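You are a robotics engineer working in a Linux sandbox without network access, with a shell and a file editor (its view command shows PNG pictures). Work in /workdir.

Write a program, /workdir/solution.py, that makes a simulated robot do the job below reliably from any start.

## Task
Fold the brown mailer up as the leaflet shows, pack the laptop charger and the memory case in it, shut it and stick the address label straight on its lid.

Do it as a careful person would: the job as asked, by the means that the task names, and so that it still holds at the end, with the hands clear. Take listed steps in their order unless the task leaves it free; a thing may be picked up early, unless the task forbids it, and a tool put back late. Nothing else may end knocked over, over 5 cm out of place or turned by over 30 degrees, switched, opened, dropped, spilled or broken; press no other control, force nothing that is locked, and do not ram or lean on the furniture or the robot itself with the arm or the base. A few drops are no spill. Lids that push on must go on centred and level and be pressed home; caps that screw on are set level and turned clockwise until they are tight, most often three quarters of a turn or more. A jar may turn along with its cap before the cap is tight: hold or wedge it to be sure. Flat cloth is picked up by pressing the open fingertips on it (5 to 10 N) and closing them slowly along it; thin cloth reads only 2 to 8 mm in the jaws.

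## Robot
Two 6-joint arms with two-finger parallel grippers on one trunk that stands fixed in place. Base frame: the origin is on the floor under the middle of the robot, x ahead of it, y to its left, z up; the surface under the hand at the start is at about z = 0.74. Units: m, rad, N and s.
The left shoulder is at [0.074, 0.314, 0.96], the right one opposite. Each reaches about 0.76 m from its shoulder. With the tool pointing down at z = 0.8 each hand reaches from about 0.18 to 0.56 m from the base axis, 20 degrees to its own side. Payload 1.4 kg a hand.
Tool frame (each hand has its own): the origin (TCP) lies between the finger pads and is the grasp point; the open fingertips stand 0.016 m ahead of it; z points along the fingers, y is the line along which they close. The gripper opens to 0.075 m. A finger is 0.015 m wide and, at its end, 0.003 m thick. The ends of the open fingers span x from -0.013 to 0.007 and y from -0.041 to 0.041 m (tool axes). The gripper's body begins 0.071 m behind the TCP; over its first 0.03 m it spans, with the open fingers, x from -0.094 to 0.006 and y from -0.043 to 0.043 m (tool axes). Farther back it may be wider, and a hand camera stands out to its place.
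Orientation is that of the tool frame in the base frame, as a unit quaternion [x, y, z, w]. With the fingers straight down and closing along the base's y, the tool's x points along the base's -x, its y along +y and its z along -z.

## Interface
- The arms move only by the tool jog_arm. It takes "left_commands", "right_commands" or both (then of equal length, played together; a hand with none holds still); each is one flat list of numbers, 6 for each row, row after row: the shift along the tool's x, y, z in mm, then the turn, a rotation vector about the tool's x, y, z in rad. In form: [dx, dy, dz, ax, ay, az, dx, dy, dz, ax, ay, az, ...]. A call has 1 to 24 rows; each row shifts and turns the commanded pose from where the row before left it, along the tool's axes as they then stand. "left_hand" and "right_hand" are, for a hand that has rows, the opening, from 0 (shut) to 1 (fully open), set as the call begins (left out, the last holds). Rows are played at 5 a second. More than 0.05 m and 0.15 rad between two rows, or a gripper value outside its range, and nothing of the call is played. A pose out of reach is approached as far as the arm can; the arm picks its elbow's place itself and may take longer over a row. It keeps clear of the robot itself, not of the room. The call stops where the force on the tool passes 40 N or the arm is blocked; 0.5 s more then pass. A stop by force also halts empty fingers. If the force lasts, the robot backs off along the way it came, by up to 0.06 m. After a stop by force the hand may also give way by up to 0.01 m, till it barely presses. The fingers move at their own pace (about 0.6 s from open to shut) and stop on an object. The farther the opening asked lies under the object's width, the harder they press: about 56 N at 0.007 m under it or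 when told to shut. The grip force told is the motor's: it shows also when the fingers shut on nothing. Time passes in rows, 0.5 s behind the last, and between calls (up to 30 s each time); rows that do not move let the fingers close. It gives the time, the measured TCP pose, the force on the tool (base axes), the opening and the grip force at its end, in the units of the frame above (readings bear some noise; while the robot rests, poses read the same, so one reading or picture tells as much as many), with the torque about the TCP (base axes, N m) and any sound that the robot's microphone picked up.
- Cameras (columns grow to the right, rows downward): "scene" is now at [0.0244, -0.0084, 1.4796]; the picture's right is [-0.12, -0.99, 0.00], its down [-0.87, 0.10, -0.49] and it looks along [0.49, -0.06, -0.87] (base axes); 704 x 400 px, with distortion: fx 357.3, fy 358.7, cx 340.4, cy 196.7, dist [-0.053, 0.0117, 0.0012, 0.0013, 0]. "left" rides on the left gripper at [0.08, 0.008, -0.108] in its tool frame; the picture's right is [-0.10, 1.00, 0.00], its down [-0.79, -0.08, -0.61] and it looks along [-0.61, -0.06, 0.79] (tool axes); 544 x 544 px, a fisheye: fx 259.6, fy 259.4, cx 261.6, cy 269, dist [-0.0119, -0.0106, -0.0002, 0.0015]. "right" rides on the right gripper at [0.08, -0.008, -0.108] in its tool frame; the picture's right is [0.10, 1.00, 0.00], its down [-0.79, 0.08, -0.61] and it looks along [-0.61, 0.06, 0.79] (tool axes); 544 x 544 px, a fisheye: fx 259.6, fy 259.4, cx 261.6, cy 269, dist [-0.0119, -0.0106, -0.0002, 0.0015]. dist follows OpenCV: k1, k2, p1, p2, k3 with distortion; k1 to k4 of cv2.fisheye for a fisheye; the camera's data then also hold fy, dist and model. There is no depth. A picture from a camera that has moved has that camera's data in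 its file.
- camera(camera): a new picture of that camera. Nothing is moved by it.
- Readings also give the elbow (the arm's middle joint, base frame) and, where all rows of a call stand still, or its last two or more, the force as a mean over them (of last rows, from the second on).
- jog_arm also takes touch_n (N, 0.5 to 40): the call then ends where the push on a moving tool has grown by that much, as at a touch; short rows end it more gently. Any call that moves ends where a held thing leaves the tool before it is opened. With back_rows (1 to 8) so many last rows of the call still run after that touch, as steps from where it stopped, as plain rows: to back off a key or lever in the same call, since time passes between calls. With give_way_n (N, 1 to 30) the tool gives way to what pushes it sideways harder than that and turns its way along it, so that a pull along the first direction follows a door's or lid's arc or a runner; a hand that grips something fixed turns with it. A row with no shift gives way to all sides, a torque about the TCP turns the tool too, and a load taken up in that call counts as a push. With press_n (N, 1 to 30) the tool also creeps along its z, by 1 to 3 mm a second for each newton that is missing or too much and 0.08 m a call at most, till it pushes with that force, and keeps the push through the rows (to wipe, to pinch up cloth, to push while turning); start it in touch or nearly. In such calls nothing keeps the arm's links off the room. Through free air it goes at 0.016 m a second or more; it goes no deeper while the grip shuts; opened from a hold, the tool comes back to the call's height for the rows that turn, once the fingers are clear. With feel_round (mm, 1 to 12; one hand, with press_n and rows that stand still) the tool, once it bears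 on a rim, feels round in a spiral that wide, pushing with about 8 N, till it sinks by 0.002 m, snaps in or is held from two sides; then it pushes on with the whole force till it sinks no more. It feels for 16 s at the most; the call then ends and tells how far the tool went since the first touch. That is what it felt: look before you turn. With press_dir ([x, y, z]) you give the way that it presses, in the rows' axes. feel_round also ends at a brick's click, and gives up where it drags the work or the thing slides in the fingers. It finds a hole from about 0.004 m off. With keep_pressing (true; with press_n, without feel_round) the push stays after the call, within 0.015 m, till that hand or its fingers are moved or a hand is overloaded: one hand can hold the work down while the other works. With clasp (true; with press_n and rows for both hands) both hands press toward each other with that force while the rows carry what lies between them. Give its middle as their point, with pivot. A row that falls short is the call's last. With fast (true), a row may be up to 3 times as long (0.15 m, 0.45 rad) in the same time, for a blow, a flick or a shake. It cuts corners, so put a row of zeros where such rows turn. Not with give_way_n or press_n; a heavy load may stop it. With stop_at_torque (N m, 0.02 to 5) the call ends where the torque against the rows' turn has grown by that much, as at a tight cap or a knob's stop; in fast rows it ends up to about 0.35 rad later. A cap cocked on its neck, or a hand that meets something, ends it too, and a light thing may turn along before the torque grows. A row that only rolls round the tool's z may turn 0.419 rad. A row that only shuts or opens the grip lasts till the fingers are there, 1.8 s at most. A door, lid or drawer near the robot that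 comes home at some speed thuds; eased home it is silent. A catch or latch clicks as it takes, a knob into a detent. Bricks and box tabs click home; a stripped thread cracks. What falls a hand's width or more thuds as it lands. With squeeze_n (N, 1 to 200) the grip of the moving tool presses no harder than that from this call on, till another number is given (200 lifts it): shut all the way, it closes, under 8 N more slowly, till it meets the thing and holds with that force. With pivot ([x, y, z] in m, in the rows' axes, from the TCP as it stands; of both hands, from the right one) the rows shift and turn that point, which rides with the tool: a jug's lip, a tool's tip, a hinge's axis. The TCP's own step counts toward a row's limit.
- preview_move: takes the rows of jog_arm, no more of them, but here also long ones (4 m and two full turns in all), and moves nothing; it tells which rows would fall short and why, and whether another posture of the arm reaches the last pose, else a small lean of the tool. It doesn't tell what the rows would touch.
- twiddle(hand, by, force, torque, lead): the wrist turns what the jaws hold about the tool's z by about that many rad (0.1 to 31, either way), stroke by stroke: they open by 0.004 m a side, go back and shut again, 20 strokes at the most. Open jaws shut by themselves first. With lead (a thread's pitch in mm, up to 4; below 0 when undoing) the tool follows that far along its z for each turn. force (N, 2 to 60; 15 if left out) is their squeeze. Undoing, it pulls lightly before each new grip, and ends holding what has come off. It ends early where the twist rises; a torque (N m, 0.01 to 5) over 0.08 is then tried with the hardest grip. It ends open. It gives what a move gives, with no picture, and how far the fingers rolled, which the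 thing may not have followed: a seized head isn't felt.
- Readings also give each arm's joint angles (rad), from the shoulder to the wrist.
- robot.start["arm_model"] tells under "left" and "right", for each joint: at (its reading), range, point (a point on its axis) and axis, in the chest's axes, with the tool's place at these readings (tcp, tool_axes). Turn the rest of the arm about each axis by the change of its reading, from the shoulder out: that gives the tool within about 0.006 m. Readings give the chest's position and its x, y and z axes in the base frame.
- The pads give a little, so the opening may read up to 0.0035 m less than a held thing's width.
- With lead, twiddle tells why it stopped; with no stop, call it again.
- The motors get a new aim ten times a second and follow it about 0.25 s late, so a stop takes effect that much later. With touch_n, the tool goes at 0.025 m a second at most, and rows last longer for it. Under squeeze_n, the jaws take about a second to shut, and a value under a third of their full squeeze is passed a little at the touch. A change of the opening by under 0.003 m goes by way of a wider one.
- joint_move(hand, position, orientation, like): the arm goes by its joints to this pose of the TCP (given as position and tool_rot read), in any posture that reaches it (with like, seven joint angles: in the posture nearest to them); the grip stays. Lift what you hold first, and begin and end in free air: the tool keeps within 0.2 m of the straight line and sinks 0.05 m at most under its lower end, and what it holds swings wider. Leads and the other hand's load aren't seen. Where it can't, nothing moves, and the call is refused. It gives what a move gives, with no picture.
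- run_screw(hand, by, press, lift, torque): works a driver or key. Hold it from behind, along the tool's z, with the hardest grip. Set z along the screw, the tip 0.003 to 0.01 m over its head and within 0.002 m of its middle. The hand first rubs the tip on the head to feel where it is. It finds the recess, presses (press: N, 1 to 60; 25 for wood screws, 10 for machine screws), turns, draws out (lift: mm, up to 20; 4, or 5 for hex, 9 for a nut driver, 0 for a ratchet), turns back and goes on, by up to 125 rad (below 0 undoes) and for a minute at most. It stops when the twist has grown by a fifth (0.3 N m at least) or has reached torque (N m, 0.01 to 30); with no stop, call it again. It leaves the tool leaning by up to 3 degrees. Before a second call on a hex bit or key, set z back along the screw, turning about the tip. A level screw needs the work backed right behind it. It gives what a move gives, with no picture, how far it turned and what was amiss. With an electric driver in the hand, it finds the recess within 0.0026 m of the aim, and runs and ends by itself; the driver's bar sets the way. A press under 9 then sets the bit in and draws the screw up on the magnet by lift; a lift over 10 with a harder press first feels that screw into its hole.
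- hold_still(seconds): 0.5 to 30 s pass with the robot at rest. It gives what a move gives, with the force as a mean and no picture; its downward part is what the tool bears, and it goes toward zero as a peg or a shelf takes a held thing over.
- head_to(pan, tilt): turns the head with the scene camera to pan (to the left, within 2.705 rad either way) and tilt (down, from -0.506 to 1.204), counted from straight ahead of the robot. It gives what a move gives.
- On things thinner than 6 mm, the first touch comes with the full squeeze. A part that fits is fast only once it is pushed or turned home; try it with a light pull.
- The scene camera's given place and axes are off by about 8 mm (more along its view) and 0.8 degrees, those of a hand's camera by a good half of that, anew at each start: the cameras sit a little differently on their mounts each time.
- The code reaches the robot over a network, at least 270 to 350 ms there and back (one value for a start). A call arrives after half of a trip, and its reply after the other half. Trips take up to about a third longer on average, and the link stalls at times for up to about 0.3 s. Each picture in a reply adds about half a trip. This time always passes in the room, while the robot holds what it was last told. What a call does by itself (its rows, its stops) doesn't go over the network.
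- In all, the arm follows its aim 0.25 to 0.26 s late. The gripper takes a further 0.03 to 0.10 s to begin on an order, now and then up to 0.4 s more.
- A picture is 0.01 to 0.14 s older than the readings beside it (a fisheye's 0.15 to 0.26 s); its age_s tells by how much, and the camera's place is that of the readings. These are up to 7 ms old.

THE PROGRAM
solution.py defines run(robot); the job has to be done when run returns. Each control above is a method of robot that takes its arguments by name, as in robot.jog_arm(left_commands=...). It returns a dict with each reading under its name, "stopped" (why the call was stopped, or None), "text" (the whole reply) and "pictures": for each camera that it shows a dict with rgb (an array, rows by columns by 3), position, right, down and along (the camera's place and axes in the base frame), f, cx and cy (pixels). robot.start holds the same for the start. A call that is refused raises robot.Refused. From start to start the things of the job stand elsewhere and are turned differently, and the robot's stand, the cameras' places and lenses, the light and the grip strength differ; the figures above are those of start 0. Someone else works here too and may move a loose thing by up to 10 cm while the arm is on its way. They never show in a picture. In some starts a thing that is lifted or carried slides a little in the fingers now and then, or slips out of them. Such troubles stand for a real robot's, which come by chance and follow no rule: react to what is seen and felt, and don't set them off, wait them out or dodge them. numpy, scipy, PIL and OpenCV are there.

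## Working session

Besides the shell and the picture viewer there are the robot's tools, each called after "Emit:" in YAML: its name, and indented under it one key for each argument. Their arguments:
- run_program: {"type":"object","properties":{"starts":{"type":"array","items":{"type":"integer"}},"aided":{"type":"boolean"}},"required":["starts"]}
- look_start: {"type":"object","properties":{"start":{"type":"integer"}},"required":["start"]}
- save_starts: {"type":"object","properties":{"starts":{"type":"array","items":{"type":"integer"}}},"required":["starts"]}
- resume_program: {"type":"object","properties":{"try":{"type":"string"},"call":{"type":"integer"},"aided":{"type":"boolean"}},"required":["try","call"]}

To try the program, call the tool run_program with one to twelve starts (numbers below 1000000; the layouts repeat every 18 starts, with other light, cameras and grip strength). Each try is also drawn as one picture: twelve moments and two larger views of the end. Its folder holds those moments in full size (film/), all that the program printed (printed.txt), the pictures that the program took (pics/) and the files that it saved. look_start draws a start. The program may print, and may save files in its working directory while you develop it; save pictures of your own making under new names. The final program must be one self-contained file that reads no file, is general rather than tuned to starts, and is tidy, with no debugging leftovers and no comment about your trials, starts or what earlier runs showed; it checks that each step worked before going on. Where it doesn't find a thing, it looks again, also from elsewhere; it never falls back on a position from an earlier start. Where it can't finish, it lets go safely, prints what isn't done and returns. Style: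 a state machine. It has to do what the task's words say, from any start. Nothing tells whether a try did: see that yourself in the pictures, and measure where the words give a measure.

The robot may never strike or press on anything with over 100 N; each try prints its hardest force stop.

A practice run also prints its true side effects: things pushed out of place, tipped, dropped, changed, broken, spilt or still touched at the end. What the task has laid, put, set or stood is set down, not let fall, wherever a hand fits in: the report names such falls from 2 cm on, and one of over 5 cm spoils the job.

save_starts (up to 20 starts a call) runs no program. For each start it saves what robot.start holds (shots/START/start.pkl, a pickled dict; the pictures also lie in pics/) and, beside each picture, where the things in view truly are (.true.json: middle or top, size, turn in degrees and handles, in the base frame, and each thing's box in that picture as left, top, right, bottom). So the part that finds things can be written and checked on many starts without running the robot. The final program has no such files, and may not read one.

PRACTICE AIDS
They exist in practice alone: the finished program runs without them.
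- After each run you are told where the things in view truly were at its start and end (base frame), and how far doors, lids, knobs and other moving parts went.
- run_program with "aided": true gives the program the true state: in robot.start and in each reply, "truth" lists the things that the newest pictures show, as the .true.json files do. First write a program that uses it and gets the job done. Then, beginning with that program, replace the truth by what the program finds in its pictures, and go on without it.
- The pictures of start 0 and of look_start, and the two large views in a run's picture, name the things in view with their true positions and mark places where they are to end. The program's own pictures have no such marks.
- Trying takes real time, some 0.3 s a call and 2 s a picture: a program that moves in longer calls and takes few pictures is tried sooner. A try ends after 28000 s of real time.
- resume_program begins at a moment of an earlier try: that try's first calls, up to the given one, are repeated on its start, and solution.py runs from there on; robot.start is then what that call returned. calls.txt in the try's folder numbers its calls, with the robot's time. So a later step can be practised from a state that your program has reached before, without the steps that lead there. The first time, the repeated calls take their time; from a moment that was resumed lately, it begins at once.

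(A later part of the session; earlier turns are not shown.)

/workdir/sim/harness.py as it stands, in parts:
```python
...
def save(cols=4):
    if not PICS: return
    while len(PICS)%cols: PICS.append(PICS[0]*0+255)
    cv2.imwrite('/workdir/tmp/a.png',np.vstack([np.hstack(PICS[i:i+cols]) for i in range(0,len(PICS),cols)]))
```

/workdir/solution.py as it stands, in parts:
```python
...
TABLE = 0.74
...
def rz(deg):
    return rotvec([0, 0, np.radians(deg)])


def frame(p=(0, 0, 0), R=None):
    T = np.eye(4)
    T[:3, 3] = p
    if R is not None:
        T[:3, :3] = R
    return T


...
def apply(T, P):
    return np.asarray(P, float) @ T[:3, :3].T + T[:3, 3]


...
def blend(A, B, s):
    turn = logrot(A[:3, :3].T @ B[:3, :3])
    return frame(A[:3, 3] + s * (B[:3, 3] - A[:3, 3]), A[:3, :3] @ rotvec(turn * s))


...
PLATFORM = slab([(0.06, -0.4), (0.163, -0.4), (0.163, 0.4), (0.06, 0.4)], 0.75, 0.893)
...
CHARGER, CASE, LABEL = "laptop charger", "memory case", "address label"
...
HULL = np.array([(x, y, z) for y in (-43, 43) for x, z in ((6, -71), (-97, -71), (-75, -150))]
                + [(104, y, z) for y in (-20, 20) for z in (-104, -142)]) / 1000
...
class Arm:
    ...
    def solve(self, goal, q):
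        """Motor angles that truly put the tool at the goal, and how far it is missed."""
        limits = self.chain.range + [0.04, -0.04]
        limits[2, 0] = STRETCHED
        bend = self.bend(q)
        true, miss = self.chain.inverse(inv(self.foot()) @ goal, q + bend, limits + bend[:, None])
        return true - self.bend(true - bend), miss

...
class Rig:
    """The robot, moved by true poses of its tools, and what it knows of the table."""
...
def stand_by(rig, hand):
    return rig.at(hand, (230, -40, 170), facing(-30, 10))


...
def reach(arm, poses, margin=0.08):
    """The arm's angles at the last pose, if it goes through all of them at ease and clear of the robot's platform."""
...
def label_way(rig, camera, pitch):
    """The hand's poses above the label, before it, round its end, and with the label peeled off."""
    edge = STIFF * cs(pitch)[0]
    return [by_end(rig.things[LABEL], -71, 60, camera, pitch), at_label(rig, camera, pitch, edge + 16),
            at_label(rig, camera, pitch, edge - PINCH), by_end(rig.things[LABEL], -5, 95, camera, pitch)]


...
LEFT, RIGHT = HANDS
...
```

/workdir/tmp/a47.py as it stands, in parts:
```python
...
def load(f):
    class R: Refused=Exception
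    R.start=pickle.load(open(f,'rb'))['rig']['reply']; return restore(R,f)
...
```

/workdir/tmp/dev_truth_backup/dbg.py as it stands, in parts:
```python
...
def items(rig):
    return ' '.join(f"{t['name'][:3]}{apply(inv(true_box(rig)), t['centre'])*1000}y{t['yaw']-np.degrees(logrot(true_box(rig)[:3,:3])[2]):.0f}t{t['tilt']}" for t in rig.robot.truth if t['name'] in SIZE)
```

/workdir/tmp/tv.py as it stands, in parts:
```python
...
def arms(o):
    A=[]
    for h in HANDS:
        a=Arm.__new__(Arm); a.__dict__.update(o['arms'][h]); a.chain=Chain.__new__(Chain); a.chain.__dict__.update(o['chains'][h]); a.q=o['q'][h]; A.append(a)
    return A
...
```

```bash
cd /workdir; cmp solution.py tmp/final2.py && echo same; ls runs | tail -14; wc -l solution.py; cat dev/label.py | head -220
```

```text
same
079_start187
079_start193
080_start198
080_start200
080_start201
080_start204
080_start205
080_start206
080_start208
080_start209
080_start211
080_start212
080_start213
080_start214
2086 solution.py


# ---------------------------------------------------------------- the label
LID_TOP = 64
SPOT = 18       # the leaflet has the label this far right of the lid's middle
STIFF = 38      # the label bends this far from its end
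PINCH = 17      # so much of it is taken between the fingers
DROOP = 11      # by so many degrees the held label hangs below the line of the fingers


def push_box(rig, goal):
    """Two fingertips on the front wall slide the shut box to the goal."""
    start = rig.box

    def poses(box, y, z):
        rig.box = box
        return {h: rig.at(h, (78, y, z), facing(0, 30)) for h in HANDS}

    def go(steps, **options):
        rig.move({h: [step[h] for step in steps] for h in HANDS}, **options)

    go([poses(start, -88, 110), poses(start, -88, 30)], grip=dict.fromkeys(HANDS, 0))
    go([poses(blend(start, goal, s), -71, 30) for s in np.linspace(0, 1, 4)], speed=0.06)
    go([poses(goal, -88, 30), poses(goal, -88, 110), {h: stand_by(rig, h) for h in HANDS}])


def by_end(base, y, z, camera, pitch):
    """The pose with the fingertips at that place on a frame's y axis, pointing along it and down by the pitch."""
    return base @ frame([0, y / 1000, z / 1000], facing(camera, 0, 90 - pitch)) @ frame(-TIP)


def at_label(rig, camera, pitch, depth):
    """The pose on the line that slopes down to where the label bends, with the fingertips so many mm short of it."""
    c, n = cs(pitch)
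    return by_end(rig.things[LABEL], STIFF - SIZE[LABEL][1] / 2 - depth * c, depth * n, camera, pitch)


def label_way(rig, camera, pitch):
    """The hand's poses above the label, before it, round its end, and with the label peeled off."""
    edge = STIFF * cs(pitch)[0]
    return [by_end(rig.things[LABEL], -71, 60, camera, pitch), at_label(rig, camera, pitch, edge + 16),
            at_label(rig, camera, pitch, edge - PINCH), by_end(rig.things[LABEL], -5, 95, camera, pitch)]


def take_label(rig, camera, pitch):
    """Pinches the label's free end and peels the label off the feeder. Tells whether it came off."""
    hand, below = "right", STIFF * cs(pitch)[1]
    for _ in range(3):
        rig.move({hand: label_way(rig, camera, pitch)[:1]}, grip={hand: (below + 5) / 500}, rest=1)
        rig.arms[hand].hangs_free()
        shift = look_closely(rig, hand, LABEL)
        if shift is None or shift < 12:
            break
    if shift is None:
        return False
    _, before, around, peeled = label_way(rig, camera, pitch)
    rig.move({hand: [before]}, speed=0.1)
    rig.move({hand: [around]}, speed=0.05, rest=1)
    show(rig, 'at label', hand, pic=True)
    # The lower finger sticks where it first meets the label's edge, so the hand backs out as that edge swings up.
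    for half in np.linspace(below, 0, 6):
        rig.move({hand: [at_label(rig, camera, pitch, np.sqrt(STIFF ** 2 - half ** 2) - PINCH)]}, grip={hand: half / 500}, rest=1)
    rig.move({hand: [rig.arms[hand].goal]}, rest=2)
    show(rig, f'pinched {(inv(rig.arms[hand].goal) @ rig.arms[hand].true_pose())[:3, 3] * 1000} {rig.arms[hand].width}', hand, pic=True)
    rig.move({hand: [peeled]}, speed=0.04, carrying=True, rest=1)
    rig.arms[hand].hangs_free()
    show(rig, 'peeled', hand, pic=True); lab(rig)
    shift = look_closely(rig, hand, LABEL)
    return shift is None or shift > 15


def aim_label(rig, camera, pitch=18):
    """Shows the held label to the scene camera. Gives the hand's poses that lay it straight on its spot."""
    spot = rig.box @ frame([SPOT / 1000, 0, 0])
    rig.move({"right": [by_end(spot, -45, LID_TOP + 95, camera, pitch)]}, carrying=True, rest=3)
    tips = spot @ frame([0, -0.045, (LID_TOP + 95) / 1000], rx(-pitch - DROOP))
    picture, view, hidden = sight(rig)
    fit = fit_thing(picture, view, colours(picture, view, hidden), LABEL, tips @ frame([0, 0.047, 0]), [0], hidden)
    held = inv(fit.pose) @ tips if fit.quality > 0.3 else frame([0, -0.047, 0])
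    say('in hand', fit.quality, held[:2, 3] * 1000, yaw_of(held)); lab(rig)
    lane, free = spot @ frame([held[0, 3], 0, 0], rz(yaw_of(held))), np.clip(-1000 * held[1, 3], 38, 57) + STIFF - SIZE[LABEL][1] / 2

    def laying(slope, lift=0, back=0):
        """With the label's far end at the lid's hinge, and the label at that slope to the lid."""
        y, z = (SIZE[LABEL][1] - STIFF) * np.array(cs(slope)) + free * np.array(cs(30))
        return by_end(lane, SIZE[LABEL][1] / 2 - y - back, LID_TOP + z + lift, camera, 30)

    return laying


def lay_label(rig, laying):
    """Sets the far end down at the hinge and swings the held end down onto the lid."""
    rig.move({"right": [laying(44, 30), laying(44, 8)]}, carrying=True)
    show(rig, 'over', "right", pic=True); lab(rig)
    rig.move({"right": [laying(44, -3)]}, speed=0.03, carrying=True)
    rig.move({"right": [laying(slope, -2) for slope in np.linspace(44, 1, 6)]}, speed=0.05, carrying=True)
    show(rig, 'laid', "right", pic=True); lab(rig)


def free_label(rig, laying):
    """One hand pins the label down while the other opens and peels its finger off the glue."""
    def pin(y, z, force=0):
        return rig.at("left", (-SPOT, y, LID_TOP + z), facing(0, 35), push=(0, 0, -force), point=CORNER)

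    rig.move({"left": [pin(30, 40)]}, grip={"left": 0})
    rig.move({"left": [pin(30, 8), pin(30, 0), pin(30, 0, 5)]}, speed=0.06)
    rig.move({"left": [pin(30, 6), pin(-5, 8), pin(-5, 0), pin(-5, 0, 6)]}, speed=0.06)
    show(rig, 'pinned', "left", pic=True); lab(rig)
    rig.move({"right": [laying(0, 0, 1)]}, grip={"right": 0.008}, rest=2)
    show(rig, 'opened', "right", pic=True); lab(rig)
    rig.move({"right": [laying(0, 2, 14), laying(0, 6, 30)]}, speed=0.03)
    show(rig, 'drawn', "right", pic=True); lab(rig)
    rig.move({"right": [laying(0, 48, 25), stand_by(rig, "right")]})
    let_go(rig, "left", 40)
    rig.move({"left": [stand_by(rig, "left")]})


def rub_label(rig):
    """One hand holds the lid. Lane by lane, the other's fingertips press on the label's middle and spread to its edges."""
    hand, spot = "right", inv(rig.box) @ rig.things[LABEL]

    def pose(y, z, force=0):
        tip = 1000 * apply(spot, [0, y / 1000, 0])
        return rig.at(hand, (tip[0], tip[1], LID_TOP + z), rz(yaw_of(spot)) @ facing(-90, 0, 22), push=(0, 0, -force), point=CORNER)

    rig.move({"left": [rig.at("left", (66, 0, LID_TOP + 40), facing(0, 45), point=CORNER)]}, grip={"left": 0})
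    rig.move({"left": [rig.at("left", (66, 0, LID_TOP + z), facing(0, 45), point=CORNER) for z in (12, 5, 0, -2)]}, speed=0.08)
    bear_down(rig, "left", 12)
    show(rig, 'lid held', "left")
    rig.move({hand: [pose(0, 60)]}, grip={hand: 0})
    for y in (0, 13, 26, 39, 51, -13, -26, -39, -51):
        rig.move({hand: [pose(y, 10), pose(y, 10), pose(y, 10), pose(y, 3), pose(y, -1), pose(y, -1, 6)]}, grip={hand: 0.004}, speed=0.1)
        rig.move({hand: [pose(y, -1, 6)] * 5 + [pose(y, 0), pose(y, 10)]}, grip={hand: 0.068}, speed=0.1)
    rig.move({hand: [pose(0, 60), stand_by(rig, hand)]})
    let_go(rig, "left", 60)


def see_label(rig):
    """Finds the label on the lid. Tells whether it lies there."""
    picture, camera, hidden = rig.seen
    spot = rig.box @ frame([SPOT / 1000, 0, LID_TOP / 1000])
    fit = fit_thing(picture, camera, colours(picture, camera, hidden), LABEL, spot, [-20, 0, 20], hidden)
    rig.things[LABEL] = fit.pose
    say('on lid', fit.quality, (inv(rig.box) @ fit.pose)[:2, 3] * 1000, yaw_of(inv(rig.box) @ fit.pose)); lab(rig)
    return fit.quality > 0.3
```

```bash
cd /workdir; grep -n "def fetch_label" -A75 dev/job.py; ls runs/080_start205 runs/080_start205/film
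```

```text
244:def fetch_label(rig):
245-    """Turns the box so that the hand can lay the label on it, and takes the label."""
246-    locate(rig, LABEL)
247-    ready(rig)
248-    cameras = (0, 180) if rig.tries[fetch_label] == 1 else (rig.grip_side,)
249-    grasps = [(camera, pitch) for pitch in (32, 42, 52, 60) for camera in cameras]
250-    rig.grip_side, pitch = next((g for g in grasps if reach(rig.arms[RIGHT], label_way(rig, *g), 0.05) is not None), grasps[-1])
251-    say('camera', rig.grip_side, pitch)
252-    goal = frame([0.42, rig.place[1, 3], TABLE], rz(-75 if rig.grip_side == 0 else -60))
253-    if (np.array(off_by(rig.box, goal)) > (20, 7)).any() and rig.tries[fetch_label] < 3:
254-        push_box(rig, goal)
255-    elif take_label(rig, rig.grip_side, pitch):
256-        return stick_label
257-    else:
258-        rig.move({RIGHT: [rig.arms[RIGHT].goal]}, grip={RIGHT: 0.03}, rest=2)
259-    look_at_lid(rig)
260-    return fetch_label if rig.rise < 6 else shut
261-
262-
263-def stick_label(rig):
264-    laying = aim_label(rig, rig.grip_side)
265-    lay_label(rig, laying)
266-    free_label(rig, laying)
267-    rig.things[LABEL] = rig.box @ frame([SPOT / 1000, 0, LID_TOP / 1000])
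268-    look(rig, SHUT)
269-    if not see_label(rig):
270-        raise Trouble("the label is not on the lid")
271-    return rub_down
272-
273-
274-def rub_down(rig):
275-    ready(rig)
276-    rub_label(rig)
277-    look_at_lid(rig)
278-    if not see_label(rig) or off_by(rig.things[LABEL], rig.box)[1] > 8:
279-        raise Trouble("the label does not lie straight on the lid")
280-    if rig.rise > 6:
281-        raise Trouble("the lid has come open")
282-    return None
283-
284-
285-# The states in their order: how often each may come up, and what is missing until it is through.
286-STATES = {survey: (1, "finding the things"), learn_hands: (3, "calibrating the hands"), lay_ready: (12, "laying the items ready"),
287-          nick_strips: (9, "creasing the side strips"), nick_wing: (6, "creasing the left wing"),
288-          nick_front: (9, "creasing the front wall"), back_wall: (8, "raising the back wall"),
289-          front_wall: (8, "raising the front wall"), ears: (18, "turning the ears in"), side_wall: (8, "rolling the side walls"),
290-          pack: (12, "packing the charger and the memory case"), wings: (7, "folding the lid's wings"),
291-          flap: (4, "folding the tuck flap"), shut: (6, "shutting the lid"), fetch_label: (7, "taking the label"),
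292-          stick_label: (1, "sticking the label on"), rub_down: (1, "rubbing the label down")}
293-
294-
295-def withdraw(rig):
296-    """Sets down what a hand holds, lets go and takes both hands away."""
297-    for hand, arm in rig.arms.items():
298-        arm.rest()
299-        if arm.width > 0.03 and arm.squeeze > 10:
300-            rig.move({hand: [frame([0, 0, TABLE + 0.02 - arm.goal[2, 3]]) @ arm.goal]}, speed=0.05, touch_n=12)
301-        rig.move({hand: [arm.goal]}, grip={hand: arm.width + 0.008}, rest=2)
302-        let_go(rig, hand, 80)
303-    park(rig)
304-
305-
306-def work(rig, state):
307-    """Goes through the states from this one on. Where one does not succeed, it lets go and tells what is not done."""
308-    try:
309-        while state:
310-            rig.tries[state] += 1
311-            if rig.tries[state] > STATES[state][0]:
312-                raise Trouble(f"{STATES[state][1]} does not succeed")
313-            mark(rig, state.__name__ + str(rig.tries[state]))
314-            state = state(rig)
315-        print("The mailer is folded, packed, shut and labelled.")
316-    except (Trouble, rig.robot.Refused, np.linalg.LinAlgError) as trouble:
317-        say('Trouble:', traceback.format_exc()[-500:])
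318-        missing = [what for _, what in list(STATES.values())[list(STATES).index(state):]]
319-        print(f"Stopped: {trouble}. Not done: {'; '.join(missing)}.")
runs/080_start205:
calls.txt
film
film.png
pics
printed.txt
solution.py

runs/080_start205/film:
00_0s.png
01_35s.png
02_107s.png
03_150s.png
04_219s.png
05_382s.png
06_472s.png
07_601s.png
08_690s.png
09_775s.png
10_976s.png
11_1009s.png
```

```bash
cd /workdir; python3 - <<'E'
from PIL import Image, ImageDraw
import glob
S=[198,209,200,201,204,205,206,208,211,212,213,214]
im=Image.open('runs/080_start198/film.png'); print(im.size)
f=sorted(glob.glob('runs/080_start198/film/*'))[-1]; print(f, Image.open(f).size)
W,H=im.size
out=Image.new('RGB',(4*480,3*400))
for i,s in enumerate(S):
    im=Image.open(f'runs/080_start{s}/film.png')
    c=im.crop((0,int(H*0.55),W//2,H)).resize((480,400))
    ImageDraw.Draw(c).text((5,5),str(s),fill=(255,255,0))
    out.paste(c,((i%4)*480,(i//4)*400))
out.save('tmp/ends080.png')
E
grep -n "def reach" -B2 -A32 dev/arm.py; grep -n "cannot reach" -B22 -A8 dev/arm.py dev/rig.py | head -120; cat runs/080_start205/printed.txt; tail -12 runs/080_start205/calls.txt | cut -c1-200
```

```text
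(1280, 1000)
runs/080_start198/film/11_1098s.png (640, 400)
dev/rig.py-51-    def heard(self, sound):
dev/rig.py-52-        return any(line.startswith("heard") and sound in line for line in self.reply["text"].split("\n"))
dev/rig.py-53-
dev/rig.py-54-    def picture(self, camera):
dev/rig.py-55-        return Picture(self.robot.camera(camera=camera)["pictures"][camera])
dev/rig.py-56-
dev/rig.py-57-    def move(self, paths, speed=0.2, grip=None, rest=0, carrying=False, again=4, **options):
dev/rig.py-58-        """Leads each hand through its true poses, the hands in step. Gives the reason if it was stopped."""
dev/rig.py-59-        paths = {h: [self.arms[h].goal] + list(p) for h, p in paths.items()}
dev/rig.py-60-        legs = max(len(p) for p in paths.values()) - 1
dev/rig.py-61-        paths = {h: p + p[-1:] * (legs + 1 - len(p)) for h, p in paths.items()}
dev/rig.py-62-        angles = {h: [self.arms[h].aimed] for h in paths}
dev/rig.py-63-        step, turn = min(speed / 5, 0.036), min(0.05 + speed * 0.4, 0.11)
dev/rig.py-64-        for k in range(legs):
dev/rig.py-65-            gaps = [inv(p[k]) @ p[k + 1] for p in paths.values()]
dev/rig.py-66-            n = max(max(np.linalg.norm(g[:3, 3]) / step, np.linalg.norm(logrot(g[:3, :3])) / turn) for g in gaps)
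dev/rig.py-67-            n = max(1, int(np.ceil(n - 1e-3)))
dev/rig.py-68-            for h, p in paths.items():
dev/rig.py-69-                for i in range(1, n + 1):
dev/rig.py-70-                    q, miss = self.arms[h].solve(blend(p[k], p[k + 1], i / n), angles[h][-1])
dev/rig.py-71-                    if miss > 0.003 and i == n: say('MISS', h, k, round(miss * 1000), q * 57.3)
dev/rig.py-72-                    if miss > 0.025:
dev/rig.py:73:                        raise Trouble(f"the {h} hand cannot reach {np.round(p[k + 1][:3, 3], 3)}")
dev/rig.py-74-                    angles[h].append(q)
dev/rig.py-75-        angles = self.smoothed(angles, rest)
dev/rig.py-76-        total = len(next(iter(angles.values()))) - 1
dev/rig.py-77-        size = int(np.ceil(total / np.ceil(total / 24)))
dev/rig.py-78-        for first in range(0, total, size):
dev/rig.py-79-            holds = {h: [arm.goal] for h, arm in self.arms.items() if h not in angles and arm.presses}
dev/rig.py-80-            stopped = self.play({h: q[first + 1:first + size + 1] for h, q in angles.items()}, grip or {}, options)
dev/rig.py-81-            if self.reply["stopped"]:
    0 s: finding the things
    5 s: calibrating the hands
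  115 s: laying the items ready
  136 s: laying the items ready
  161 s: laying the items ready
  165 s: creasing the side strips
  202 s: creasing the side strips
  219 s: creasing the side strips
  219 s: creasing the left wing
  239 s: creasing the left wing
  239 s: creasing the front wall
  278 s: creasing the front wall
  299 s: creasing the front wall
  299 s: raising the back wall
  362 s: raising the back wall
  362 s: raising the front wall
  424 s: raising the front wall
  424 s: turning the ears in
  484 s: turning the ears in
  484 s: rolling the side walls
  566 s: turning the ears in
  610 s: turning the ears in
  610 s: rolling the side walls
  667 s: turning the ears in
  667 s: packing the charger and the memory case
  714 s: packing the charger and the memory case
  740 s: packing the charger and the memory case
  744 s: folding the lid's wings
  809 s: folding the lid's wings
  878 s: folding the lid's wings
  878 s: folding the tuck flap
  920 s: folding the tuck flap
  920 s: shutting the lid
  976 s: shutting the lid
  976 s: taking the label
  996 s: taking the label
Stopped: the right hand cannot reach [ 0.246 -0.464  0.889]. Not done: taking the label; sticking the label on; rubbing the label down.
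412 975.7 s jog_arm
413 976.1 s camera
414 982.2 s jog_arm
415 985.1 s jog_arm
416 989.0 s jog_arm
417 991.9 s jog_arm
418 996.0 s jog_arm
419 996.5 s camera
420 1003.8 s jog_arm
421 1005.5 s jog_arm
422 1007.2 s jog_arm
423 1008.7 s jog_arm
```

View /workdir/tmp/ends080.png

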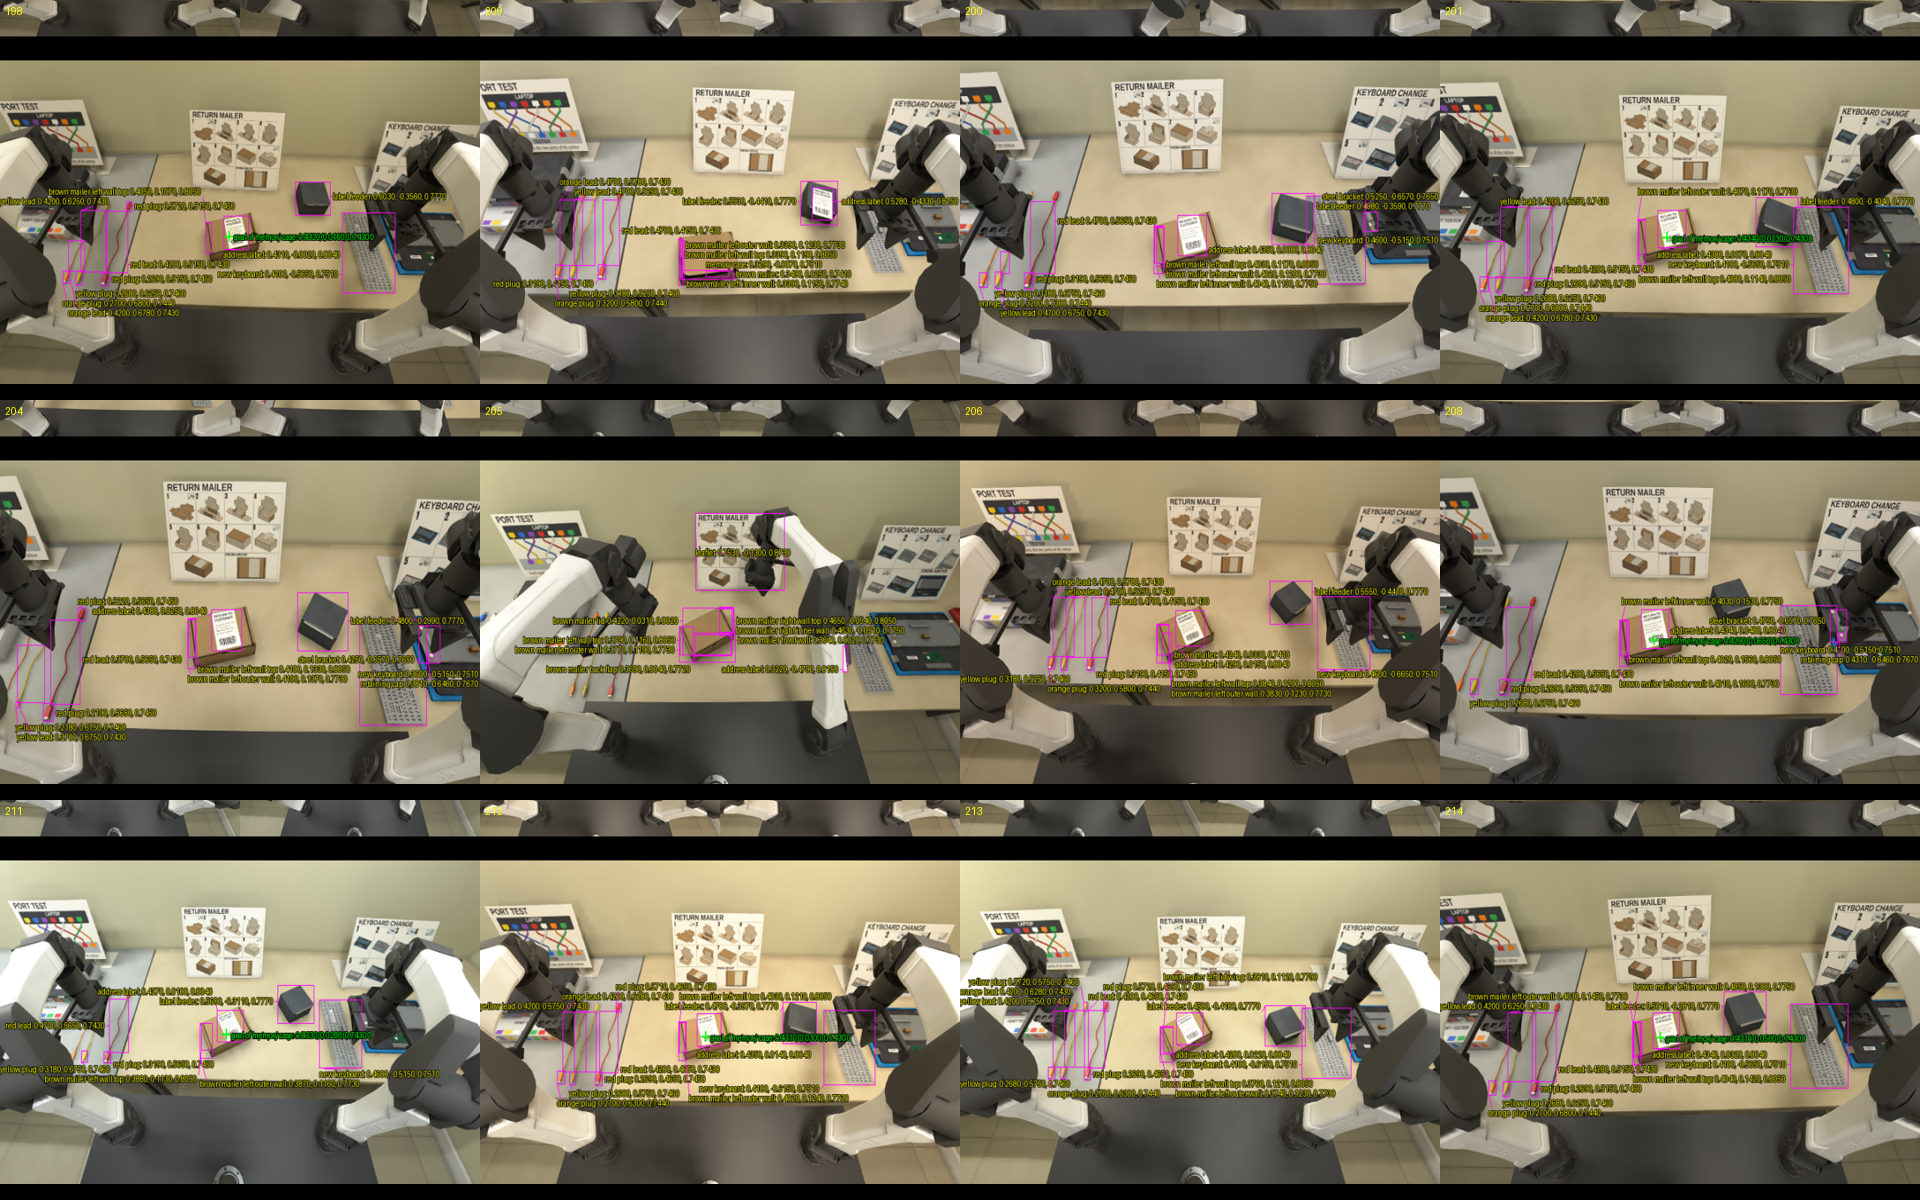

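```bash
cd /workdir; grep -n "def reach" -B1 -A22 dev/*.py; grep -n "def solve" -A32 dev/arm.py; python3 - <<'E'
import json,glob
for d in sorted(glob.glob('shots/*'),key=lambda s:int(s.split('/')[1]) if s.split('/')[1].isdigit() else 0):
    for f in glob.glob(d+'/pics/*scene*.true.json'):
        j=json.load(open(f))
        L=j if isinstance(j,list) else j.get('things',j)
        for t in L:
            if isinstance(t,dict) and t.get('name')=='address label':
                print(d,int(d.split('/')[1])%18,{k:v for k,v in t.items() if k not in('box','name','size')})
E
cat tmp/fake.py | head -70
```

```text
dev/pack.py-15-
dev/pack.py:16:def reach(arm, poses, margin=0.08):
dev/pack.py-17-    """The arm's angles at the last pose, if it goes through all of them at ease and clear of the robot's platform."""
dev/pack.py-18-    q, start = arm.aimed, arm.goal
dev/pack.py-19-    for pose in poses:
dev/pack.py-20-        if (np.abs(apply(pose, HULL)) < PLATFORM.max(0) + 0.023).all(1).any():
dev/pack.py-21-            return None
dev/pack.py-22-        for s in (0.25, 0.5, 0.75, 1):
dev/pack.py-23-            q, miss = arm.solve(blend(start, pose, s), q)
dev/pack.py-24-            if miss > 0.01:
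dev/pack.py-25-                return None
dev/pack.py-26-        if miss > 0.001 or q[2] < 0.8 or np.abs(q[:, None] - arm.chain.range).min() < margin:
dev/pack.py-27-            return None
dev/pack.py-28-        start = pose
dev/pack.py-29-    return q
dev/pack.py-30-
dev/pack.py-31-
dev/pack.py:32:def reachable(rig, hand, poses, margin=0.08):
dev/pack.py-33-    q = reach(rig.arms[hand], poses, margin)
dev/pack.py-34-    return q is not None and rig.allows(hand, q)
dev/pack.py-35-
dev/pack.py-36-
dev/pack.py-37-def grasp_on(turn, pitch=0, roll=0):
dev/pack.py-38-    """The tool's pose in an item's frame, with the jaws across the item."""
dev/pack.py-39-    height = 0.004 + 0.018 * np.sin(np.radians(abs(roll)))
dev/pack.py-40-    return frame([0, 0, height], rz(turn) @ ry(pitch) @ rx(roll) @ DOWN) @ frame(-TIP)
dev/pack.py-41-
dev/pack.py-42-
dev/pack.py-43-def choose_carry(rig, item, spot):
dev/pack.py-44-    """The most upright grasp that the arm reaches, and the goal nearest in heading to the spot's that goes with it."""
dev/pack.py-45-    leans = [(pitch, roll) for pitch in range(-30, 31, 10) for roll in range(-12, 13, 6)]
dev/pack.py-46-    for pitch, roll in sorted(leans, key=lambda lean: abs(lean[0]) / 12 + abs(lean[1]) / 4):
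dev/pack.py-47-        grasps = [(turn, grasp_on(turn, pitch, roll)) for turn in (0, 180)]
dev/pack.py-48-        grasps = [(turn, g) for turn, g in grasps if reachable(rig, "left", [lifted(item @ g, 70), item @ g])]
dev/pack.py-49-        for heading in (0, 180, 30, -30, 150, 60, -60, 120, 90, -90):
dev/pack.py-50-            for turn, grasp in grasps:
dev/pack.py-51-                goal = spot @ frame(R=rz(turn + heading))
dev/pack.py-52-                if reachable(rig, "left", [lifted(item @ grasp, 34), goal @ grasp]):
dev/pack.py-53-                    return grasp, goal
dev/pack.py-54-    return None, None
88:    def solve(self, goal, q):
89-        """Motor angles that truly put the tool at the goal, and how far it is missed."""
90-        limits = self.chain.range + [0.04, -0.04]
91-        limits[2, 0] = STRETCHED
92-        bend = self.bend(q)
93-        true, miss = self.chain.inverse(inv(self.foot()) @ goal, q + bend, limits + bend[:, None])
94-        return true - self.bend(true - bend), miss
95-
96-    def pushing(self, pose, force, point=TIP):
97-        """The pose to aim at so that the soft arm rests at the given one while that point pushes with that force."""
98-        q = self.solve(pose, self.aimed)[0]
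99-        T, points, axes = self.chain.forward(q)
100-        yielding = np.cross(axes, apply(T, point) - points) @ force / STIFFNESS
101-        lead = np.linalg.norm((self.chain.forward(q + yielding)[0] - T)[:3, 3])
102-        return self.true_pose(q + yielding * LEAD / max(lead, LEAD))
103-
104-    def bodies(self):
105-        """Blocks that together hold the arm and its hand."""
106-        joints, tool = self.chain.forward(self.q)[1], self.true_pose()
107-        return [apply(tool, HULL), apply(tool, np.r_[HULL[:2], HULL[3:5], slab([(0, -0.045), (0, 0.045)], 0, 0.016)])] + [
108-            np.r_[a + CUBE, b + CUBE] for a, b in zip(joints[2:], joints[3:])]
109-
110-    def jaws(self):
111-        """Blocks that hold what the hand's own camera sees of it: the two fingers and the palm."""
112-        profile = (-0.001, 0.018), (0.005, 0.018), (-0.001, -0.071), (0.03, -0.071)
113-        edges = [(x, self.width / 2 + y, z) for x in (-0.014, 0.008) for y, z in profile]
114-        return [apply(self.true_pose(), points) for points in (edges, np.array(edges) * [1, -1, 1], HULL[[0, 1, 3, 4]])]
115-
116-    @property
117-    def goal(self):
118-        """The true pose that the present command stands for."""
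119-        return self.true_pose(self.aimed)
120-
shots/0 0 {'centre': [0.578, -0.356, 0.815], 'yaw': -89.0, 'tilt': 0, 'foot_top_z': [0.814, 0.816]}
shots/1 1 {'centre': [0.531, -0.383, 0.815], 'yaw': -54.0, 'tilt': 0, 'foot_top_z': [0.814, 0.816]}
shots/2 2 {'centre': [0.473, -0.351, 0.815], 'yaw': -107.0, 'tilt': 0, 'foot_top_z': [0.814, 0.816]}
shots/3 3 {'centre': [0.456, -0.393, 0.815], 'yaw': -114.0, 'tilt': 0, 'foot_top_z': [0.814, 0.816]}
shots/4 4 {'centre': [0.382, -0.42, 0.815], 'yaw': -112.0, 'tilt': 0, 'foot_top_z': [0.814, 0.816]}
shots/5 5 {'centre': [0.527, -0.374, 0.815], 'yaw': -65.0, 'tilt': 0, 'foot_top_z': [0.814, 0.816]}
shots/6 6 {'centre': [0.458, -0.285, 0.815], 'yaw': -122.0, 'tilt': 0, 'foot_top_z': [0.814, 0.816]}
shots/7 7 {'centre': [0.322, -0.479, 0.815], 'yaw': -105.0, 'tilt': 0, 'foot_top_z': [0.814, 0.816]}
shots/8 8 {'centre': [0.533, -0.454, 0.815], 'yaw': -59.0, 'tilt': 0, 'foot_top_z': [0.814, 0.816]}
shots/9 9 {'centre': [0.417, -0.379, 0.815], 'yaw': -112.0, 'tilt': 0, 'foot_top_z': [0.814, 0.816]}
shots/10 10 {'centre': [0.524, -0.251, 0.815], 'yaw': -73.0, 'tilt': 0, 'foot_top_z': [0.814, 0.816]}
shots/11 11 {'centre': [0.528, -0.433, 0.815], 'yaw': -108.0, 'tilt': 0, 'foot_top_z': [0.814, 0.816]}
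shots/12 12 {'centre': [0.413, -0.418, 0.815], 'yaw': -85.0, 'tilt': 0, 'foot_top_z': [0.814, 0.816]}
shots/13 13 {'centre': [0.536, -0.323, 0.815], 'yaw': -64.0, 'tilt': 0, 'foot_top_z': [0.814, 0.816]}
shots/14 14 {'centre': [0.453, -0.389, 0.815], 'yaw': -107.0, 'tilt': 0, 'foot_top_z': [0.814, 0.816]}
shots/15 15 {'centre': [0.425, -0.426, 0.815], 'yaw': -72.0, 'tilt': 0, 'foot_top_z': [0.814, 0.816]}
shots/16 16 {'centre': [0.476, -0.287, 0.815], 'yaw': -76.0, 'tilt': 0, 'foot_top_z': [0.814, 0.816]}
shots/17 17 {'centre': [0.496, -0.39, 0.815], 'yaw': -64.0, 'tilt': 0, 'foot_top_z': [0.814, 0.816]}
shots/187 7 {'centre': [0.322, -0.479, 0.815], 'yaw': -105.0, 'tilt': 0, 'foot_top_z': [0.814, 0.816]}
shots/193 13 {'centre': [0.536, -0.323, 0.815], 'yaw': -64.0, 'tilt': 0, 'foot_top_z': [0.814, 0.816]}
shots/195 15 {'centre': [0.425, -0.426, 0.815], 'yaw': -72.0, 'tilt': 0, 'foot_top_z': [0.814, 0.816]}
shots/196 16 {'centre': [0.476, -0.287, 0.815], 'yaw': -76.0, 'tilt': 0, 'foot_top_z': [0.814, 0.816]}
import sys,pickle,copy; sys.path.insert(0,'/workdir')
from solution import *
from scipy.spatial.transform import Rotation as Ro
np.set_printoptions(precision=0,suppress=True,linewidth=200)
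class Fake:
    Refused=KeyError
    def __init__(s,stops):
        s.start=pickle.load(open('shots/193/start.pkl','rb')); s.r={k:v for k,v in s.start.items() if k!='pictures'}; s.n=0; s.stops=stops
        s.cmd={h:tool_pose(s.start,h) for h in HANDS}; s.ch={h:Chain(s.start,h) for h in HANDS}; s.q={h:s.ch[h].at for h in HANDS}
    def jog_arm(s,**a):
        s.n+=1; r=dict(s.r); r['stopped']=None; r['text']='ok'; st=s.stops.get(s.n)
        for h in HANDS:
            rows=np.array(a.get(h+'_commands',[])).reshape(-1,6); assert len(rows)<=24
            for d in rows[:st[0] if st else 99]:
                assert np.linalg.norm(d[:3])<50 and np.linalg.norm(d[3:])<.15
                s.cmd[h]=s.cmd[h]@frame(d[:3]/1000,Ro.from_rotvec(d[3:]).as_matrix()); s.q[h]=s.ch[h].inverse(s.cmd[h],s.q[h])[0]
            T=s.cmd[h].copy(); deep=max(0,0.765-T[2,3]); T[2,3]+=deep
            if st: s.cmd[h]=T; deep=0
            q=s.ch[h].inverse(T,s.q[h])[0]; j=np.array(r[h+'_joint angles']); j[s.ch[h].used]=q
            r[h+'_joint angles']=list(j); r[h+'_position']=list(T[:3,3]); r[h+'_tool_rot']=list(Ro.from_matrix(T[:3,:3]).as_quat()); r[h+'_ft_force']=[0,0,deep*280]
        if st: r['stopped']=st[2]; r['text']=f'stopped in row {st[0]} ({st[1]} hand): {st[2]}'
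        print(s.n,{k[:1]:len(v)//6 for k,v in a.items() if 'comm' in k},r['text'][:50],np.array(r['left_position'])*1000,'holder',round(r['right_ft_force'][2]))
        s.r=r; return r
f=Fake({5:(2,'right','force'),9:(3,'right','force'),10:(1,'right','force'),14:(1,'left','force'),17:(1,'left',LOST)})
rig=Rig(f); rig.box=frame([0.357,0.02,TABLE],rz(-90)); rig.folds.update(li=55,lt=5)
ready(rig); hold_middle(rig,RIGHT); roll_side(rig,LEFT); let_go(rig,RIGHT)
```

```bash
cd /workdir; cat > tmp/r7.py <<'E'
import sys,pickle,copy; sys.path.insert(0,'/workdir')
from solution import *
np.set_printoptions(precision=0,suppress=True,linewidth=200)
class Fake:
    Refused=KeyError
    def __init__(s,n): s.start=pickle.load(open(f'shots/{n}/start.pkl','rb'))
def why(arm,poses):
    q,start=arm.aimed,arm.goal; out=[]
    for pose in poses:
        plat=(np.abs(apply(pose, HULL)) < PLATFORM.max(0) + 0.023).all(1).any()
        worst=0
        for s in (.25,.5,.75,1):
            q,miss=arm.solve(blend(start,pose,s),q); worst=max(worst,miss)
        m=np.abs(q[:,None]-arm.chain.range).min(1)
        out.append(f"{'P' if plat else ''}{worst*1000:.0f}/{miss*1000:.0f} j{m.argmin()}:{m.min():.2f}")
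        start=pose
    return out,q*57.3
for n in (7,187):
    rig=Rig(Fake(n)); rig.box=frame([0.42,0.03,TABLE],rz(-60)); 
    arm=rig.arms[RIGHT]
    print(arm.chain.range.T*57.3, PLATFORM.max(0))
    try: rig.place=rig.box
    except Exception as e: print(e)
    q=arm.aimed
    sb=stand_by(rig,RIGHT); st=arm.goal
    for s in np.linspace(0,1,9): q=arm.solve(blend(st,sb,s),q)[0]
    print('standby',sb[:3,3]*1000,q*57.3)
    import inspect
    try: arm.aimed=q
    except Exception as e: print(e)
    rig.things[LABEL]=frame([0.322,-0.479,0.815],rz(-105))
    for p in (32,42,52,60,68):
        for c in (0,180):
            print(p,c,reach(arm,label_way(rig,c,p),0.05) is not None,*why(arm,label_way(rig,c,p)))
E
python3 tmp/r7.py; grep -n "def stand_by" -A12 dev/*.py;  grep -n "def ready" -A12 dev/*.py; grep -n "def facing" -A8 dev/*.py; grep -n "def locate" -A28 dev/*.py; grep -n "def look_closely" -A25 dev/*.py; grep -l "camera " runs/*start{7,25,43}/printed.txt 2>/dev/null
```

```text
[[-148.  -88.    2.  -88.    2. -118.]
 [ 173.  118.  175.   88.  178.  118.]] [0. 0. 1.]
standby [ 502. -191.  926.] [ 16.  49.  46.  86.  80. -74.]
32 0 False ['P8/8 j2:0.04', 'P13/13 j2:0.04', 'P12/11 j2:0.04', '8/0 j2:0.11'] [ -38.  -33.  169.  -12.   70. -103.]
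32 180 False ['66/66 j4:0.04', 'P67/67 j4:0.04', 'P69/69 j4:0.04', '72/72 j3:0.04'] [   2.   37.  132.   86.  176. -116.]
42 0 False ['0/0 j2:0.06', '3/3 j2:0.04', 'P3/2 j2:0.04', '0/0 j5:0.24'] [ -36.  -30.  159.    6.   75. -104.]
42 180 False ['68/68 j4:0.04', '69/69 j4:0.04', '71/71 j4:0.04', '75/75 j3:0.04'] [   1.   38.  130.   86.  176. -116.]
52 0 True ['0/0 j5:0.10', '0/0 j5:0.17', '0/0 j2:0.17', '0/0 j5:0.23'] [ -33.  -24.  148.   19.   79. -105.]
52 180 False ['71/71 j3:0.04', '72/72 j3:0.04', '74/74 j3:0.04', '80/80 j3:0.04'] [   1.   39.  129.   86.  176. -116.]
60 0 True ['0/0 j5:0.13', '0/0 j5:0.19', '0/0 j5:0.22', '0/0 j5:0.24'] [ -31.  -19.  140.   29.   82. -104.]
60 180 False ['73/73 j3:0.04', '76/76 j3:0.04', '77/77 j3:0.04', '85/85 j3:0.04'] [   1.   40.  127.   86.  176. -116.]
68 0 True ['0/0 j5:0.15', '0/0 j5:0.22', '0/0 j5:0.23', '0/0 j5:0.25'] [ -30.  -12.  132.   39.   84. -104.]
68 180 False ['77/77 j3:0.04', '80/80 j3:0.04', '81/81 j3:0.04', '90/90 j3:0.04'] [   0.   41.  126.   86.  176. -116.]
[[-148.  -88.    2.  -88.    2. -118.]
 [ 173.  118.  175.   88.  178.  118.]] [0. 0. 1.]
standby [ 502. -191.  926.] [ 16.  49.  46.  86.  80. -74.]
32 0 False ['P8/8 j2:0.04', 'P13/13 j2:0.04', 'P12/11 j2:0.04', '8/0 j2:0.11'] [ -38.  -33.  169.  -12.   70. -103.]
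32 180 False ['66/66 j4:0.04', 'P67/67 j4:0.04', 'P69/69 j4:0.04', '72/72 j3:0.04'] [   2.   37.  132.   86.  176. -116.]
42 0 False ['0/0 j2:0.06', '3/3 j2:0.04', 'P3/2 j2:0.04', '0/0 j5:0.24'] [ -36.  -30.  159.    6.   75. -104.]
42 180 False ['68/68 j4:0.04', '70/70 j4:0.04', '71/71 j4:0.04', '75/75 j3:0.04'] [   1.   38.  130.   86.  176. -116.]
52 0 True ['0/0 j5:0.10', '0/0 j5:0.17', '0/0 j2:0.17', '0/0 j5:0.23'] [ -33.  -24.  148.   19.   79. -105.]
52 180 False ['71/71 j3:0.04', '72/72 j3:0.04', '74/74 j3:0.04', '80/80 j3:0.04'] [   1.   39.  129.   86.  176. -116.]
60 0 True ['0/0 j5:0.13', '0/0 j5:0.20', '0/0 j5:0.22', '0/0 j5:0.24'] [ -31.  -19.  140.   29.   82. -104.]
60 180 False ['73/73 j3:0.04', '76/76 j3:0.04', '77/77 j3:0.04', '85/85 j3:0.04'] [   1.   40.  127.   86.  176. -116.]
68 0 True ['0/0 j5:0.15', '0/0 j5:0.22', '0/0 j5:0.23', '0/0 j5:0.25'] [ -30.  -12.  132.   39.   84. -104.]
68 180 False ['77/77 j3:0.04', '80/80 j3:0.04', '81/81 j3:0.04', '90/90 j3:0.04'] [   0.   41.  126.   86.  176. -116.]
dev/fold.py:13:def stand_by(rig, hand):
dev/fold.py-14-    return rig.at(hand, (230, -40, 170), facing(-30, 10))
dev/fold.py-15-
dev/fold.py-16-
dev/fold.py-17-def bear_down(rig, hand, force, pull=0):
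dev/fold.py-18-    """Presses down with that force from where the hand touches, and then pulls towards the mailer's front."""
dev/fold.py-19-    arm = rig.arms[hand]
dev/fold.py-20-    pushes = [(0, 0, -force), (0, -pull, -force)][:1 + (pull > 0)]
dev/fold.py-21-    rig.press({hand: [arm.pushing(arm.true_pose(), rig.box[:3, :3] @ push) for push in pushes]})
dev/fold.py-22-
dev/fold.py-23-
dev/fold.py-24-def hold(rig, hand, spot, axes, force=22, over=100, pull=0):
dev/fold.py-25-    """Pins the mailer to the table with the shut fingertips."""
dev/place.py:80:def ready(rig, hands=HANDS):
dev/place.py-81-    rig.move({h: [stand_by(rig, h)] for h in hands})
dev/place.py-82-    for h in hands:
dev/place.py-83-        rig.arms[h].hangs_free()
dev/rig.py:145:def facing(camera, out=0.0, back=0.0):
dev/rig.py-146-    """Tool axes in the box frame: fingers down, the camera towards that bearing, the wrist leaning out and back."""
dev/rig.py-147-    return ry(out) @ rx(back) @ rz(camera + 180) @ DOWN
dev/rig.py-148-
dev/rig.py-149-
dev/rig.py-150-class Trouble(Exception):
dev/rig.py-151-    """A step did not work."""
dev/look.py:89:def locate(rig, name):
dev/look.py-90-    """Finds an item, or the label on its feeder: in the last scene picture, or else with a hand's camera."""
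dev/look.py-91-    hand = "right" if name == LABEL else "left"
dev/look.py-92-    walls = [apply(panel_poses(rig.box, rig.folds)["F"], PANELS["F"][3])] if rig.folds["F"] > 60 else []
dev/look.py-93-    covers = walls + [body_of(CASE, rig.things[CASE])] if name == CHARGER else walls
dev/look.py-94-    picture, camera, hidden = rig.seen
dev/look.py-95-    pose = search(rig, name, picture, camera, hidden + covers + [rig.floor])
dev/look.py-96-    for x, y, z in VANTAGES:
dev/look.py-97-        if pose is None:
dev/look.py-98-            say('VANTAGE', name)
dev/look.py-99-            rig.move({hand: [frame([x, rig.arms[hand].side * y, z], DOWN)]}, grip={hand: 0.075}, rest=1)
dev/look.py-100-            picture, camera, hidden = sight(rig, hand)
dev/look.py-101-            pose = search(rig, name, picture, camera, hidden + covers)
dev/look.py-102-    if pose is None:
dev/look.py-103-        raise Trouble(f"the {name} is not to be found")
dev/look.py-104-    rig.things[name] = pose
dev/look.py-105-    compare_thing(rig, name)
dev/look.py-106-
dev/look.py-107-
dev/look.py-108-def find_items(rig):
dev/look.py-109-    look(rig)
dev/look.py-110-    locate(rig, CASE)
dev/look.py-111-    locate(rig, CHARGER)
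dev/look.py-112-
dev/look.py-113-
dev/look.py-114-def look_closely(rig, hand, name):
dev/look.py-115-    """Corrects the place of the thing below the hand. Gives the shift in mm, or None if the thing is gone."""
dev/look.py-116-    picture, camera, hidden = sight(rig, hand)
dev/look.py-117-    before = rig.things[name]
dev/look.py:114:def look_closely(rig, hand, name):
dev/look.py-115-    """Corrects the place of the thing below the hand. Gives the shift in mm, or None if the thing is gone."""
dev/look.py-116-    picture, camera, hidden = sight(rig, hand)
dev/look.py-117-    before = rig.things[name]
dev/look.py-118-    fit = fit_thing(picture, camera, colours(picture, camera, hidden), name, before, [0], hidden, name == LABEL)
dev/look.py-119-    say('close', name, fit.quality, off_by(fit.pose, before))
dev/look.py-120-    shift = max(off_by(fit.pose, before))
dev/look.py-121-    if fit.quality < (0.3 if shift > 10 or name == LABEL else 0.05):
dev/look.py-122-        return None
dev/look.py-123-    rig.things[name] = fit.pose
dev/look.py-124-    compare_thing(rig, name)
dev/look.py-125-    return shift
```

```bash
cd /workdir; python3 - <<'E'
from PIL import Image, ImageDraw
import glob,os
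fs=sorted(glob.glob('runs/080_start205/pics/*.png'))[-3:]+sorted(glob.glob('runs/080_start205/film/*.png'))[-1:]
print(fs)
out=Image.new('RGB',(1408,1000))
for i,f in enumerate(fs):
    out.paste(Image.open(f),((i%2)*704,(i//2)*500))
out.save('tmp/a.png')
E
grep -h "^camera \| camera [0-9]" runs/*/printed.txt | sort | uniq -c; tail -22 runs/080_start209/printed.txt
```

```text
['runs/080_start205/pics/424_scene.png', 'runs/080_start205/pics/453_scene.png', 'runs/080_start205/pics/459_scene.png', 'runs/080_start205/film/11_1009s.png']
  425 s: turning the ears in
  486 s: turning the ears in
  486 s: rolling the side walls
  562 s: turning the ears in
  606 s: turning the ears in
  606 s: rolling the side walls
  658 s: turning the ears in
  658 s: packing the charger and the memory case
  686 s: packing the charger and the memory case
  712 s: packing the charger and the memory case
  717 s: folding the lid's wings
  781 s: folding the lid's wings
  850 s: folding the lid's wings
  850 s: folding the tuck flap
  893 s: folding the tuck flap
  893 s: shutting the lid
  948 s: shutting the lid
  994 s: shutting the lid
 1042 s: shutting the lid
 1089 s: shutting the lid
 1135 s: shutting the lid
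Stopped: shutting the lid does not succeed. Not done: shutting the lid; taking the label; sticking the label on; rubbing the label down.
```

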